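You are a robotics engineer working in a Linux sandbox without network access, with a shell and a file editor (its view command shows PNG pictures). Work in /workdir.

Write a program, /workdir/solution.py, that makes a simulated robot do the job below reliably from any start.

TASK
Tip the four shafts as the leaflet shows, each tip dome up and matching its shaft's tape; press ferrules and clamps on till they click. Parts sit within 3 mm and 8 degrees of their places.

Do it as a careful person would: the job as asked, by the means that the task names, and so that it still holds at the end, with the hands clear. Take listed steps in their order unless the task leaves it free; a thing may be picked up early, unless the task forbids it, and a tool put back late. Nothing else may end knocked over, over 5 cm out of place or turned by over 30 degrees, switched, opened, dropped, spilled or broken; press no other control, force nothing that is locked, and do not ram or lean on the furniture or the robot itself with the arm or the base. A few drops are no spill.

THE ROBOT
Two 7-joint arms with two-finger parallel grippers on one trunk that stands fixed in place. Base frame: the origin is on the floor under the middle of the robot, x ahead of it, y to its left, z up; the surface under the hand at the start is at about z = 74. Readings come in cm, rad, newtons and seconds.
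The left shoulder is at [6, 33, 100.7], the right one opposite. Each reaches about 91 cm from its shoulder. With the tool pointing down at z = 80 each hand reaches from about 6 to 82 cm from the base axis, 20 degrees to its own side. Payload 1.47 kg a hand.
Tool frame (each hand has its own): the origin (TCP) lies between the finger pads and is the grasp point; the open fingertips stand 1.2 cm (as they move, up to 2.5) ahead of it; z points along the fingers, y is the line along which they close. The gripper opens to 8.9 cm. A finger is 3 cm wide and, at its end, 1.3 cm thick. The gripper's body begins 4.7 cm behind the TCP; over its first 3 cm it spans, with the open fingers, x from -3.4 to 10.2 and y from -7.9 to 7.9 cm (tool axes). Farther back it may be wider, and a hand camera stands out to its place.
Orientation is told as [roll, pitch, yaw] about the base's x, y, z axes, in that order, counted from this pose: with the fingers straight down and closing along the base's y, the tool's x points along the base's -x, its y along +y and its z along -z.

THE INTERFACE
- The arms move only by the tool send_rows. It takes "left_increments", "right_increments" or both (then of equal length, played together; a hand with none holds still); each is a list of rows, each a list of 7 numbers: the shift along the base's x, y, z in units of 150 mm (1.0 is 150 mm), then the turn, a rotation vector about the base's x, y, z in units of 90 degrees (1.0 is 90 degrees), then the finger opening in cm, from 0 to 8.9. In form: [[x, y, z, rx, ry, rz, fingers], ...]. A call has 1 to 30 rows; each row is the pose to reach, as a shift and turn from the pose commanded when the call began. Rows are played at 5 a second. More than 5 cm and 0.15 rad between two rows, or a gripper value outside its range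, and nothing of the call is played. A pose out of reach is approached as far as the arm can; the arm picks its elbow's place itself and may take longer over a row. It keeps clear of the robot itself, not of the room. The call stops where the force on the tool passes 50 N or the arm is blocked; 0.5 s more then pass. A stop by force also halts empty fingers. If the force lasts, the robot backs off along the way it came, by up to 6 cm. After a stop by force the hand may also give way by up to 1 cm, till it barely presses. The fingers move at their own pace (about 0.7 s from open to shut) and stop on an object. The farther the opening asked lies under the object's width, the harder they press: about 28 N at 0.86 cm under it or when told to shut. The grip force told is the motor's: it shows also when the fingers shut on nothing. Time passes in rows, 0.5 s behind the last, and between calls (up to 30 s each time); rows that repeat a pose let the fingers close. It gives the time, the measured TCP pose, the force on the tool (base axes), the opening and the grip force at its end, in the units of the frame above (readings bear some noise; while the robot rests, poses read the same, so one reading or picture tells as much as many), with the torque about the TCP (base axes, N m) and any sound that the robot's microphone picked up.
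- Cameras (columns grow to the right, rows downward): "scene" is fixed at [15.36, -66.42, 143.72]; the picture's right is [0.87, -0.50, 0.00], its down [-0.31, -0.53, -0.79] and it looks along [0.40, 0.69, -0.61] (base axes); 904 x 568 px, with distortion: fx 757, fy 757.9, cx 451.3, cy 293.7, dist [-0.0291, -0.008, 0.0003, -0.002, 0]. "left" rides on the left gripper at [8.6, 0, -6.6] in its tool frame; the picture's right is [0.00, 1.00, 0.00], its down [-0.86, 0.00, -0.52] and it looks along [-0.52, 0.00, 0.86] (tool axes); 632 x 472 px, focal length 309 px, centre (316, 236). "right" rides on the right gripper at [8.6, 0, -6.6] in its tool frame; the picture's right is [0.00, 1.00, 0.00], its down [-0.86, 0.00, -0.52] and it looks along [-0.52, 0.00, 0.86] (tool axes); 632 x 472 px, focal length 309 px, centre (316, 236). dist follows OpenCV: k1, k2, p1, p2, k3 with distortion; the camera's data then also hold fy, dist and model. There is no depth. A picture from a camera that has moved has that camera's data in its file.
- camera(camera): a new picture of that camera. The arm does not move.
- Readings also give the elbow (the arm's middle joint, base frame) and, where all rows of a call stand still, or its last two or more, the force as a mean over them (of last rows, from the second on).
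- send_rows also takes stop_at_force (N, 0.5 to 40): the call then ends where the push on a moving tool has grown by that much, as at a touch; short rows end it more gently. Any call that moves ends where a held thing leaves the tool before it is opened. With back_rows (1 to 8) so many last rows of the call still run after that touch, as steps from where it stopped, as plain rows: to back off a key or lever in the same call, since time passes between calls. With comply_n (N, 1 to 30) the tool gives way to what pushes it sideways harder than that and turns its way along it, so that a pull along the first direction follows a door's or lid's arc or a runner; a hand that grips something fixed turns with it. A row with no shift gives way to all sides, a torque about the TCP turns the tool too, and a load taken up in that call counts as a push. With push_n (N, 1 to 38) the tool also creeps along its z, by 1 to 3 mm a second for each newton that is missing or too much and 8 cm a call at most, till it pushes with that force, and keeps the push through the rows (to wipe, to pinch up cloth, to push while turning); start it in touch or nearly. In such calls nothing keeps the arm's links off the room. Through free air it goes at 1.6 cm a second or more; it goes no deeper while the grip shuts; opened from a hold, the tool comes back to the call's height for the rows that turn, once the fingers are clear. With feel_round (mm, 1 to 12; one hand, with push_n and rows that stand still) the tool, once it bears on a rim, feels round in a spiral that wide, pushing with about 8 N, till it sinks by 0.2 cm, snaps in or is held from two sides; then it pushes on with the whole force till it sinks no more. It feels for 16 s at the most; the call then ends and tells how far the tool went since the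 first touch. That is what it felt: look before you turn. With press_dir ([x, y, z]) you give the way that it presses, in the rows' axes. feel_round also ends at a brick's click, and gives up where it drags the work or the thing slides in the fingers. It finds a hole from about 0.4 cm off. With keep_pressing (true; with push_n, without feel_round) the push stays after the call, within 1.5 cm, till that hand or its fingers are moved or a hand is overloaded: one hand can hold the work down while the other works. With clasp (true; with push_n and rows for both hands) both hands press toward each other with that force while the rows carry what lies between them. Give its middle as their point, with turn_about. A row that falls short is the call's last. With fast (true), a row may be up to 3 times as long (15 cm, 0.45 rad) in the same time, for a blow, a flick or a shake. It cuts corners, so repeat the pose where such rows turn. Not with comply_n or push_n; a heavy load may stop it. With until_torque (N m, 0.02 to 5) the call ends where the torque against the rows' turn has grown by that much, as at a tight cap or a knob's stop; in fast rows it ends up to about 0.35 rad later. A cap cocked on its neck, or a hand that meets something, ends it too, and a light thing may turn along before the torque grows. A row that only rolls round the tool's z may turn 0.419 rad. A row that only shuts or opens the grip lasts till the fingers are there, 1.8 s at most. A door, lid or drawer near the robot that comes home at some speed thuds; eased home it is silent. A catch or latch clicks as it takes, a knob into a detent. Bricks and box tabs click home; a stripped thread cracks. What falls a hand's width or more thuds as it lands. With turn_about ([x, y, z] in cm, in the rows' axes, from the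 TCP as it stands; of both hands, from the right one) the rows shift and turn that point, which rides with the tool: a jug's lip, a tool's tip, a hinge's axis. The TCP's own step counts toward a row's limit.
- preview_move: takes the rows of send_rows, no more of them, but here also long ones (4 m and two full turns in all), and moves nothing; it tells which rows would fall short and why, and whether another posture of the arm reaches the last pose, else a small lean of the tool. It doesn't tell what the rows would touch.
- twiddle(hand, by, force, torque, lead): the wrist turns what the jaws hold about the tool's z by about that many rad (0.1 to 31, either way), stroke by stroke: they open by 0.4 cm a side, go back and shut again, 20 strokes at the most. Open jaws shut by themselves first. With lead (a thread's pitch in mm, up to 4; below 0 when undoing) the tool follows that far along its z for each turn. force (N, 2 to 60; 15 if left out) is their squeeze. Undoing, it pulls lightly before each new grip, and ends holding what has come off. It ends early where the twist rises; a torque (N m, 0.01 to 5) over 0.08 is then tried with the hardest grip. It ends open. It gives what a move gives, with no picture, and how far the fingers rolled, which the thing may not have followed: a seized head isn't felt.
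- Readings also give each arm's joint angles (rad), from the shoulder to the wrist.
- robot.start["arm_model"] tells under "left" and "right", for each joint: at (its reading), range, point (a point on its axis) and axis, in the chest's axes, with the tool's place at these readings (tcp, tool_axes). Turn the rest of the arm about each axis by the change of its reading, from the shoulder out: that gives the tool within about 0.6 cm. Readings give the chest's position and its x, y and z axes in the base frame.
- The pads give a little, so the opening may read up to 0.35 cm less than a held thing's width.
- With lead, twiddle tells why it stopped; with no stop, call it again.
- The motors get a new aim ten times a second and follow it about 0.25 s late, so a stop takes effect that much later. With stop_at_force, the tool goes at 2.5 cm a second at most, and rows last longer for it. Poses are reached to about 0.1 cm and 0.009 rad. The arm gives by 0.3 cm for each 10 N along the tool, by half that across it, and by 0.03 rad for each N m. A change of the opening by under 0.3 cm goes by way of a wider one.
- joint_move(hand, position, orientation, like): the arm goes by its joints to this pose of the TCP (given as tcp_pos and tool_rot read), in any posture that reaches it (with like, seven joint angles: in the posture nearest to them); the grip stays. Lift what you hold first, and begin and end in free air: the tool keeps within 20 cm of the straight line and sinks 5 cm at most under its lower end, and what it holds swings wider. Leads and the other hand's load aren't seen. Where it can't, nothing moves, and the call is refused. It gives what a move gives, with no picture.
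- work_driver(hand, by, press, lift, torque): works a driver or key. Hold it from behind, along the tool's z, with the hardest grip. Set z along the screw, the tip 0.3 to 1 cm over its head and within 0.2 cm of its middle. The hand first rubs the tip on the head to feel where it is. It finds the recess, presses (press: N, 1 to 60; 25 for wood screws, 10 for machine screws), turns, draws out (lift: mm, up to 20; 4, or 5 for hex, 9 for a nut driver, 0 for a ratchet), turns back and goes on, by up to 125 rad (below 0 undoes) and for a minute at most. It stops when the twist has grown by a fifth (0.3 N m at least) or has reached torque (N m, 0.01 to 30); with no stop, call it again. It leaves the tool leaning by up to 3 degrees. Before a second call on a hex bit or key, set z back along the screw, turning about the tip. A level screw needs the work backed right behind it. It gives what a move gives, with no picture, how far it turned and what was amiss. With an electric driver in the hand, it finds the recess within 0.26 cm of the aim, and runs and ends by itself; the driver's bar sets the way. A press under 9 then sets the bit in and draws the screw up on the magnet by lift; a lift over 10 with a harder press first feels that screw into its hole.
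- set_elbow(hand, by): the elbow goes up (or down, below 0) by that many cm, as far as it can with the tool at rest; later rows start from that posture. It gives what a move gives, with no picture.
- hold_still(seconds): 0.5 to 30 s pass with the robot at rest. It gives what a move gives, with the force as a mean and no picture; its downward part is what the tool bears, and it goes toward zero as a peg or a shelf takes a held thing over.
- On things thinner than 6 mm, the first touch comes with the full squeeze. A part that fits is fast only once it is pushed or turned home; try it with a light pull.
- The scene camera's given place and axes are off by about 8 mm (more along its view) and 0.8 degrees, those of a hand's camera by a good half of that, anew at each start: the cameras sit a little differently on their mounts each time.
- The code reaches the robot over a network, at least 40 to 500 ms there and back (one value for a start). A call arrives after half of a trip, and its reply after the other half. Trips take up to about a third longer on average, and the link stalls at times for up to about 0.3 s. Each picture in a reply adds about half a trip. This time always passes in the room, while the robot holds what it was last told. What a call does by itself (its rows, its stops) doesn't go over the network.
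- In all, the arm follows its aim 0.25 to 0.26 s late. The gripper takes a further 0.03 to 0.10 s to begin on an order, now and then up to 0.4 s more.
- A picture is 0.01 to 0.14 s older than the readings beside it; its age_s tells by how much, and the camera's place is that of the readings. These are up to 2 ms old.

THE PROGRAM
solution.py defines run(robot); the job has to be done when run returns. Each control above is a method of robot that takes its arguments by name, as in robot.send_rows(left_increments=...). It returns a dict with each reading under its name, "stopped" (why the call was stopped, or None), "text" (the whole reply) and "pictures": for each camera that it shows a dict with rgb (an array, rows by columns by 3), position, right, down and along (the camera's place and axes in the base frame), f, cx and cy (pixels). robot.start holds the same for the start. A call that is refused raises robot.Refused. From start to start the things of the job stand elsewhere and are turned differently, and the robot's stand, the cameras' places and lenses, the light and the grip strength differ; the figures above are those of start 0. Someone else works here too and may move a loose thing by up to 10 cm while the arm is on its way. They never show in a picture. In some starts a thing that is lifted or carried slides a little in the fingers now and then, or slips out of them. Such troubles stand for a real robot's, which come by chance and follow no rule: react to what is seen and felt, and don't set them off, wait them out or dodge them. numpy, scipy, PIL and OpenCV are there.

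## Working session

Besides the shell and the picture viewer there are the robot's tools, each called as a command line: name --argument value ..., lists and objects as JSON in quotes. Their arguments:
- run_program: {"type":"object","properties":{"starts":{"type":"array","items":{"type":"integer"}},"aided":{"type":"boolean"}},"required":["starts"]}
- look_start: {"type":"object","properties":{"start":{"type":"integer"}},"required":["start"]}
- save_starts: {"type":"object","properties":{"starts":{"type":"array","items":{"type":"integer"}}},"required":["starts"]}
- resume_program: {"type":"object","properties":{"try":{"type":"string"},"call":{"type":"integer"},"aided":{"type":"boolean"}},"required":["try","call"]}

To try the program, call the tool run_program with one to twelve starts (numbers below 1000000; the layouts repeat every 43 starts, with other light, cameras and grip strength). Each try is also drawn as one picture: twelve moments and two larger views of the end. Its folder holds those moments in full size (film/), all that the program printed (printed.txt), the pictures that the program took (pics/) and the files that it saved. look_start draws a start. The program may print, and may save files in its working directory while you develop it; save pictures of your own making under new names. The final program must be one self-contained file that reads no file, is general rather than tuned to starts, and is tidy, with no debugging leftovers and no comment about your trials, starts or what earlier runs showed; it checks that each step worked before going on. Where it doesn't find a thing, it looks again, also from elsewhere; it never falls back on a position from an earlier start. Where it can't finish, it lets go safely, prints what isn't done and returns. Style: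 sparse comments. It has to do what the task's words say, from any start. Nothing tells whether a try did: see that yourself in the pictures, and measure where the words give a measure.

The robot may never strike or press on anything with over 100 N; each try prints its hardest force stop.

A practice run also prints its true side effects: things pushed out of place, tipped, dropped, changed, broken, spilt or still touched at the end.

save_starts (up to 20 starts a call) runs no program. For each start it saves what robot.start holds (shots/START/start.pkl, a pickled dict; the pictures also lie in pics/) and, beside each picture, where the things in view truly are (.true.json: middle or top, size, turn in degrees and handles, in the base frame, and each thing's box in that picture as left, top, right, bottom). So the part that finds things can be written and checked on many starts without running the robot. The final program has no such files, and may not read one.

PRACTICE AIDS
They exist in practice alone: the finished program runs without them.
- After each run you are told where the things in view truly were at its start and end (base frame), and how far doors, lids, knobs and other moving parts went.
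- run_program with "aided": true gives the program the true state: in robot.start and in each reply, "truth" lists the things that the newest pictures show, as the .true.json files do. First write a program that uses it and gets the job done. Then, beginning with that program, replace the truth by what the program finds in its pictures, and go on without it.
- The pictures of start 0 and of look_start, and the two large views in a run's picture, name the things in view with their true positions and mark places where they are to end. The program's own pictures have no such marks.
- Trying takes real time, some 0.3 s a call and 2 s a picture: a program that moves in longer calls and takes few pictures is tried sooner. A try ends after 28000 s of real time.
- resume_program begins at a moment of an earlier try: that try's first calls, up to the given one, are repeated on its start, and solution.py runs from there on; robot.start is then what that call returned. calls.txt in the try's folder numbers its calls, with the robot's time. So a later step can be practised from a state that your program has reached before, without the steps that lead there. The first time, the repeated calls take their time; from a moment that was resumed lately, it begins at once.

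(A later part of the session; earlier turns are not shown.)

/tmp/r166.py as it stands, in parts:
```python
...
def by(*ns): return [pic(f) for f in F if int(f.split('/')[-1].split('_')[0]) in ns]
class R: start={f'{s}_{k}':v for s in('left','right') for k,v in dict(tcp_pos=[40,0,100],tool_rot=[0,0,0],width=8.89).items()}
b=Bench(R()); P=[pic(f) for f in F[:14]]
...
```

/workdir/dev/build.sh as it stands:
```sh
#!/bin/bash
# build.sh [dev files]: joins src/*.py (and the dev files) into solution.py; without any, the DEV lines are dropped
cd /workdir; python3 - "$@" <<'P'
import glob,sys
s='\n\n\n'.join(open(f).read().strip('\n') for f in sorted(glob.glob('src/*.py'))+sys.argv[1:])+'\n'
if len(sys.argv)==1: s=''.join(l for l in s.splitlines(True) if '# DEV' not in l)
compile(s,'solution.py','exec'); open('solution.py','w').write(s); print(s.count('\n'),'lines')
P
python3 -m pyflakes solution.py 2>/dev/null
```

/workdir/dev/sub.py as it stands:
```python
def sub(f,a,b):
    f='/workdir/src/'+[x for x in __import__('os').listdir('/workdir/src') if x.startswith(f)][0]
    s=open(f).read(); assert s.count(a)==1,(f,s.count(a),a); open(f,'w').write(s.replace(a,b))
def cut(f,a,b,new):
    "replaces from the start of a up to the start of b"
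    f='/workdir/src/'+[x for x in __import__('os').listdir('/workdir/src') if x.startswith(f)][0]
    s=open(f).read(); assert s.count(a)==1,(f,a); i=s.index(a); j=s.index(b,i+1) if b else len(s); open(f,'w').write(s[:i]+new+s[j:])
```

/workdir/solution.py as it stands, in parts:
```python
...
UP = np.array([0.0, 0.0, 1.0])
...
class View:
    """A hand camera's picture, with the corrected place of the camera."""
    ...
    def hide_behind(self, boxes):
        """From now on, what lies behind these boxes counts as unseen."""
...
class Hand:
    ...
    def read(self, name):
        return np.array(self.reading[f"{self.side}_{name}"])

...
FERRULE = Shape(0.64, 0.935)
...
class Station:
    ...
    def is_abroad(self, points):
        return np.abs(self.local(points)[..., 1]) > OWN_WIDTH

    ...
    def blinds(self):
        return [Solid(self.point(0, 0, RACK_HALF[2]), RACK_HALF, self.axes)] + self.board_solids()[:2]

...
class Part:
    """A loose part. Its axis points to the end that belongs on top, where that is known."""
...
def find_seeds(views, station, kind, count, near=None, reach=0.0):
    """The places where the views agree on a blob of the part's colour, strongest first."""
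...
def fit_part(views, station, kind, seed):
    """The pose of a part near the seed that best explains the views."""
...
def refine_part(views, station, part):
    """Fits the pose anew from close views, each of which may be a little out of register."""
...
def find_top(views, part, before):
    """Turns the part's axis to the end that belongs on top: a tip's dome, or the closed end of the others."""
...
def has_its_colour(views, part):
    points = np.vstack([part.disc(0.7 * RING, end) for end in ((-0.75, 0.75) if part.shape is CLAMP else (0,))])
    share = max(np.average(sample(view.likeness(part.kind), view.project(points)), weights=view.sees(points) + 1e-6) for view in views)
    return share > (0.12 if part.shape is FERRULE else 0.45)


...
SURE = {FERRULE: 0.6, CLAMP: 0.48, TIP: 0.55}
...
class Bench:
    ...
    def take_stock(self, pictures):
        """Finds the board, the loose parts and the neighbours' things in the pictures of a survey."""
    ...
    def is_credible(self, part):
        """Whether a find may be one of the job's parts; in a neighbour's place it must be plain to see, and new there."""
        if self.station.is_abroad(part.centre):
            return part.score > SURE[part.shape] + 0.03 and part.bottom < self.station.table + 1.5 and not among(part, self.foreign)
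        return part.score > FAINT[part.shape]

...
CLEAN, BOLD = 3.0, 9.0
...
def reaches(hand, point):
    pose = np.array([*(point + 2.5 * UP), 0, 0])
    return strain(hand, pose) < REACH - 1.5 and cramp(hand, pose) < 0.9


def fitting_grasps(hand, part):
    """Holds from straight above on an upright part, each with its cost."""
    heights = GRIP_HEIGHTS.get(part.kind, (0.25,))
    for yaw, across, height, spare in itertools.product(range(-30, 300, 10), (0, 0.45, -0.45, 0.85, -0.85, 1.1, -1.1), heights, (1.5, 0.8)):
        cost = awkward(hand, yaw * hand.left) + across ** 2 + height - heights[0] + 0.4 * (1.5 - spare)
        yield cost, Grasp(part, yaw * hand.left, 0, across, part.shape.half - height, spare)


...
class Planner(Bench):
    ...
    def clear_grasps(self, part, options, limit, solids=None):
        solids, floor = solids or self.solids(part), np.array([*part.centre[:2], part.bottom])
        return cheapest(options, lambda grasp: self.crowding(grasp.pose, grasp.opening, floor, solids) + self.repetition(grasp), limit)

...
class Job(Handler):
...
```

View /tmp/a.png

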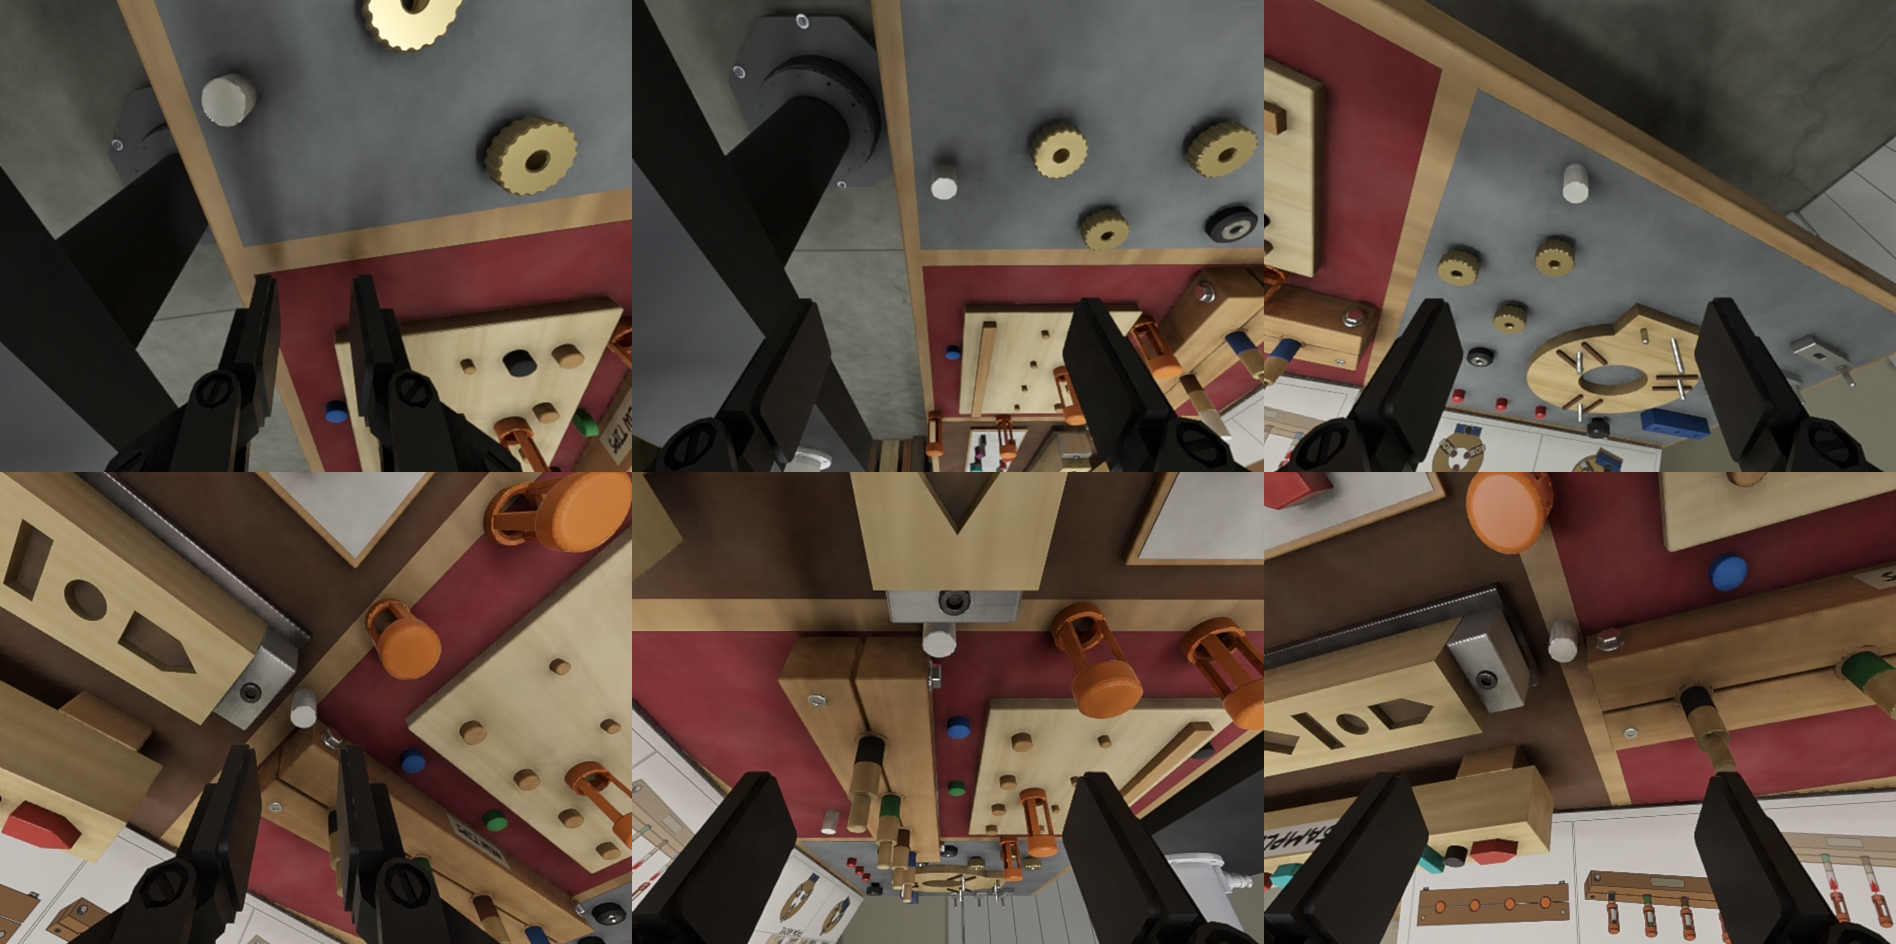

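```bash
cd /workdir; cat > /tmp/edit.py <<'E'
exec(open('dev/sub.py').read())
sub('g_','''            return part.score > SURE[part.shape] + 0.03 and part.bottom''','''            margin = 0.03 if self.searches < 3 else -0.02
            return part.score > SURE[part.shape] + margin and part.bottom''')
E
python3 /tmp/edit.py; dev/build.sh; diff /tmp/sol_v8.py solution.py
cat >> /tmp/r166.py <<'E'
b.searches=3
if sys.argv[2]=='close':
    print('credible now',b.is_credible(seen))
    for ns in ((442,445,449),(1107,1110,1114),(1282,1285,1289)):
        vs=[View(p,b.hand) for p in by(*ns)]
        for v in vs: v.hide_behind(st.blinds())
        seeds=[c]+find_seeds(vs,st,'ferrule',1,c,2.2); s=refine_part(vs,st,max([fit_part(vs,st,'ferrule',s) for s in seeds],key=lambda f:f.score))
        find_top(vs,s,Part('ferrule',c,UP,0)); print(ns,s.centre,round(s.score,3),round(s.lean),s.known_way,b.is_credible(s),has_its_colour(vs,s),flush=True)
    j=Job(R()); j.station=st; st.stacks=[1,1,1,0]; s.axis=UP; j.parts=[s]
    for h in j.hands:
        j.hand=h; print(h.side,reaches(h,s.centre),[(round(c,2),g.pose) for c,g in itertools.islice(j.clear_grasps(s,fitting_grasps(h,s),BOLD),2)])
else:
    st.stacks=[1,1,1,0]; st.wanted=lambda:['ferrule']*3
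    for ns in (range(266,289),):
        b.parts=[]; b.take_stock(by(*ns)); print([(p.kind,p.centre,round(p.score,2),bool(st.is_abroad(p.centre))) for p in b.parts],flush=True)
    st.wanted=lambda:['black']*2+['brown']*2+['green']*2+['blue']*2+['clamp']*5
    for n in (0,3):
        b.parts=[]; b.foreign=[]; b.searches=n; b.take_stock(by(*range(266,289))); print(n,[(p.kind,p.centre,round(p.score,2)) for p in b.parts if st.is_abroad(p.centre)],flush=True)
E
(OMP_NUM_THREADS=1 timeout 170 python3 /tmp/r166.py solution.py close > /tmp/o1 2>&1 & OMP_NUM_THREADS=1 timeout 170 python3 /tmp/r166.py solution.py wide > /tmp/o2 2>&1; wait); cat /tmp/o1 /tmp/o2; ls -d runs/*_start6 runs/*_start49 2>/dev/null
```

```text
1961 lines
1130c1130,1131
<             return part.score > SURE[part.shape] + 0.03 and part.bottom < self.station.table + 1.5 and not among(part, self.foreign)
---
>             margin = 0.03 if self.searches < 3 else -0.02
>             return part.score > SURE[part.shape] + margin and part.bottom < self.station.table + 1.5 and not among(part, self.foreign)
[array([32.5, 22.8, 75. ]), array([32.7, 23. , 75.7])] [32.65 22.93 74.87] [ 0.01 -0.    1.  ] 0.6281514691647117 73.93467172076237 False True
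credible now True
(442, 445, 449) [32.62 22.97 74.85] 0.62 0 True True True
(1107, 1110, 1114) [32.63 22.92 74.95] 0.623 0 True True True
(1282, 1285, 1289) [32.65 22.96 74.99] 0.615 0 True True True
Traceback (most recent call last):
  File "/tmp/r166.py", line 26, in <module>
    j=Job(R()); j.station=st; st.stacks=[1,1,1,0]; s.axis=UP; j.parts=[s]
  File "sol", line 1627, in __init__
AttributeError: 'R' object has no attribute 'Refused'
[array([32.5, 22.8, 75. ]), array([32.7, 23. , 75.7])] [32.65 22.93 74.87] [ 0.01 -0.    1.  ] 0.6281514691647117 73.93467172076237 False True
[('ferrule', array([32.53, 22.92, 74.94]), np.float64(0.66), True)]
0 []
3 [('black', array([ 37.75, -20.3 ,  75.12]), np.float64(0.53))]
```

```bash
cd /workdir; cat > /tmp/edit.py <<'E'
exec(open('dev/sub.py').read())
sub('g_','margin = 0.03 if self.searches < 3 else -0.02','margin = -0.02 if part.shape is FERRULE and self.searches > 2 else 0.03')
E
python3 /tmp/edit.py; dev/build.sh; diff /tmp/sol_v8.py solution.py
sed -i 's/^class R: start=/class R: Refused=KeyError; start=/' /tmp/r166.py
python3 - <<'E'
s=open('/tmp/r166.py').read()
a=s.index("    st.stacks=[1,1,1,0]; st.wanted")
s=s[:a]+'''    st.stacks=[1,1,1,0]; st.wanted=lambda:['ferrule']*4
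    for ns in (range(214,237),range(266,289),range(342,365)):
        b.parts=[]; b.foreign=[]; b.take_stock(by(*ns)); print([(p.kind,p.centre,round(p.score,2)) for p in b.parts if st.is_abroad(p.centre)],flush=True)
    st.wanted=lambda:['black']*2
    b.parts=[]; b.foreign=[]; b.take_stock(by(*range(266,289))); print('black abroad',[p.centre for p in b.parts if st.is_abroad(p.centre)])
'''
s=s.replace("for ns in ((442,445,449),(1107,1110,1114),(1282,1285,1289)):","for ns in ((1282,1285,1289),):")
open('/tmp/r166.py','w').write(s)
E
(OMP_NUM_THREADS=1 timeout 150 python3 /tmp/r166.py solution.py close > /tmp/o1 2>&1 && OMP_NUM_THREADS=1 timeout 110 python3 dev/mem.py solution.py runs/037_start123 2>&1 | tail -14 >> /tmp/o1 & OMP_NUM_THREADS=1 timeout 170 python3 /tmp/r166.py solution.py wide > /tmp/o2 2>&1; wait); cat /tmp/o1 /tmp/o2; grep -nE "DEV|note\(|truth|open\(|keep\(" solution.py
```

```text
1961 lines
1130c1130,1131
<             return part.score > SURE[part.shape] + 0.03 and part.bottom < self.station.table + 1.5 and not among(part, self.foreign)
---
>             margin = -0.02 if part.shape is FERRULE and self.searches > 2 else 0.03
>             return part.score > SURE[part.shape] + margin and part.bottom < self.station.table + 1.5 and not among(part, self.foreign)
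[array([32.5, 22.8, 75. ]), array([32.7, 23. , 75.7])] [32.65 22.93 74.87] [ 0.01 -0.    1.  ] 0.6281514691647117 73.93467172076237 False True
credible now True
(1282, 1285, 1289) [32.65 22.97 74.94] 0.615 0 True True True
right True [(np.float64(3.5), array([32.65, 22.97, 77.35,  0.  ,  0.  ])), (np.float64(3.5), array([ 32.65,  22.97,  77.35, -10.  ,   0.  ]))]
left True [(np.float64(3.75), array([32.65, 22.97, 77.35,  0.  ,  0.  ])), (np.float64(3.75), array([32.65, 22.97, 77.35, 10.  ,  0.  ]))]
ready rss 161 anon 109 peak 249 cpu 92.1
[54.37 -0.03 74.  ] ['black', 'green', 'brown', 'blue'] [-0.35  0.5  -0.02  0.27 -0.08 -0.26]
black [43.69  7.99 75.28] 1 0.88
blue [33.39  3.53 74.3 ] 175 0.77
brown [49.62 -9.31 74.27] 178 0.59
clamp [ 40.32 -14.6   76.21] 0 0.6
clamp [ 31.26 -13.35  76.17] 179 0.6
clamp [44.38  0.99 77.2 ] 0 0.64
clamp [49.66  7.96 76.06] 180 0.62
ferrule [42.27 -4.59 75.87] 1 0.7
ferrule [42.84 12.71 74.94] 179 0.78
ferrule [34.1  15.16 74.92] 180 0.77
ferrule [47.71 15.33 74.94] 180 0.76
green [49.57 -0.49 74.62] 90 0.71
[array([32.5, 22.8, 75. ]), array([32.7, 23. , 75.7])] [32.65 22.93 74.87] [ 0.01 -0.    1.  ] 0.6281514691647117 73.93467172076237 False True
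[]
[('ferrule', array([32.53, 22.92, 74.89]), np.float64(0.66))]
[]
black abroad []
```

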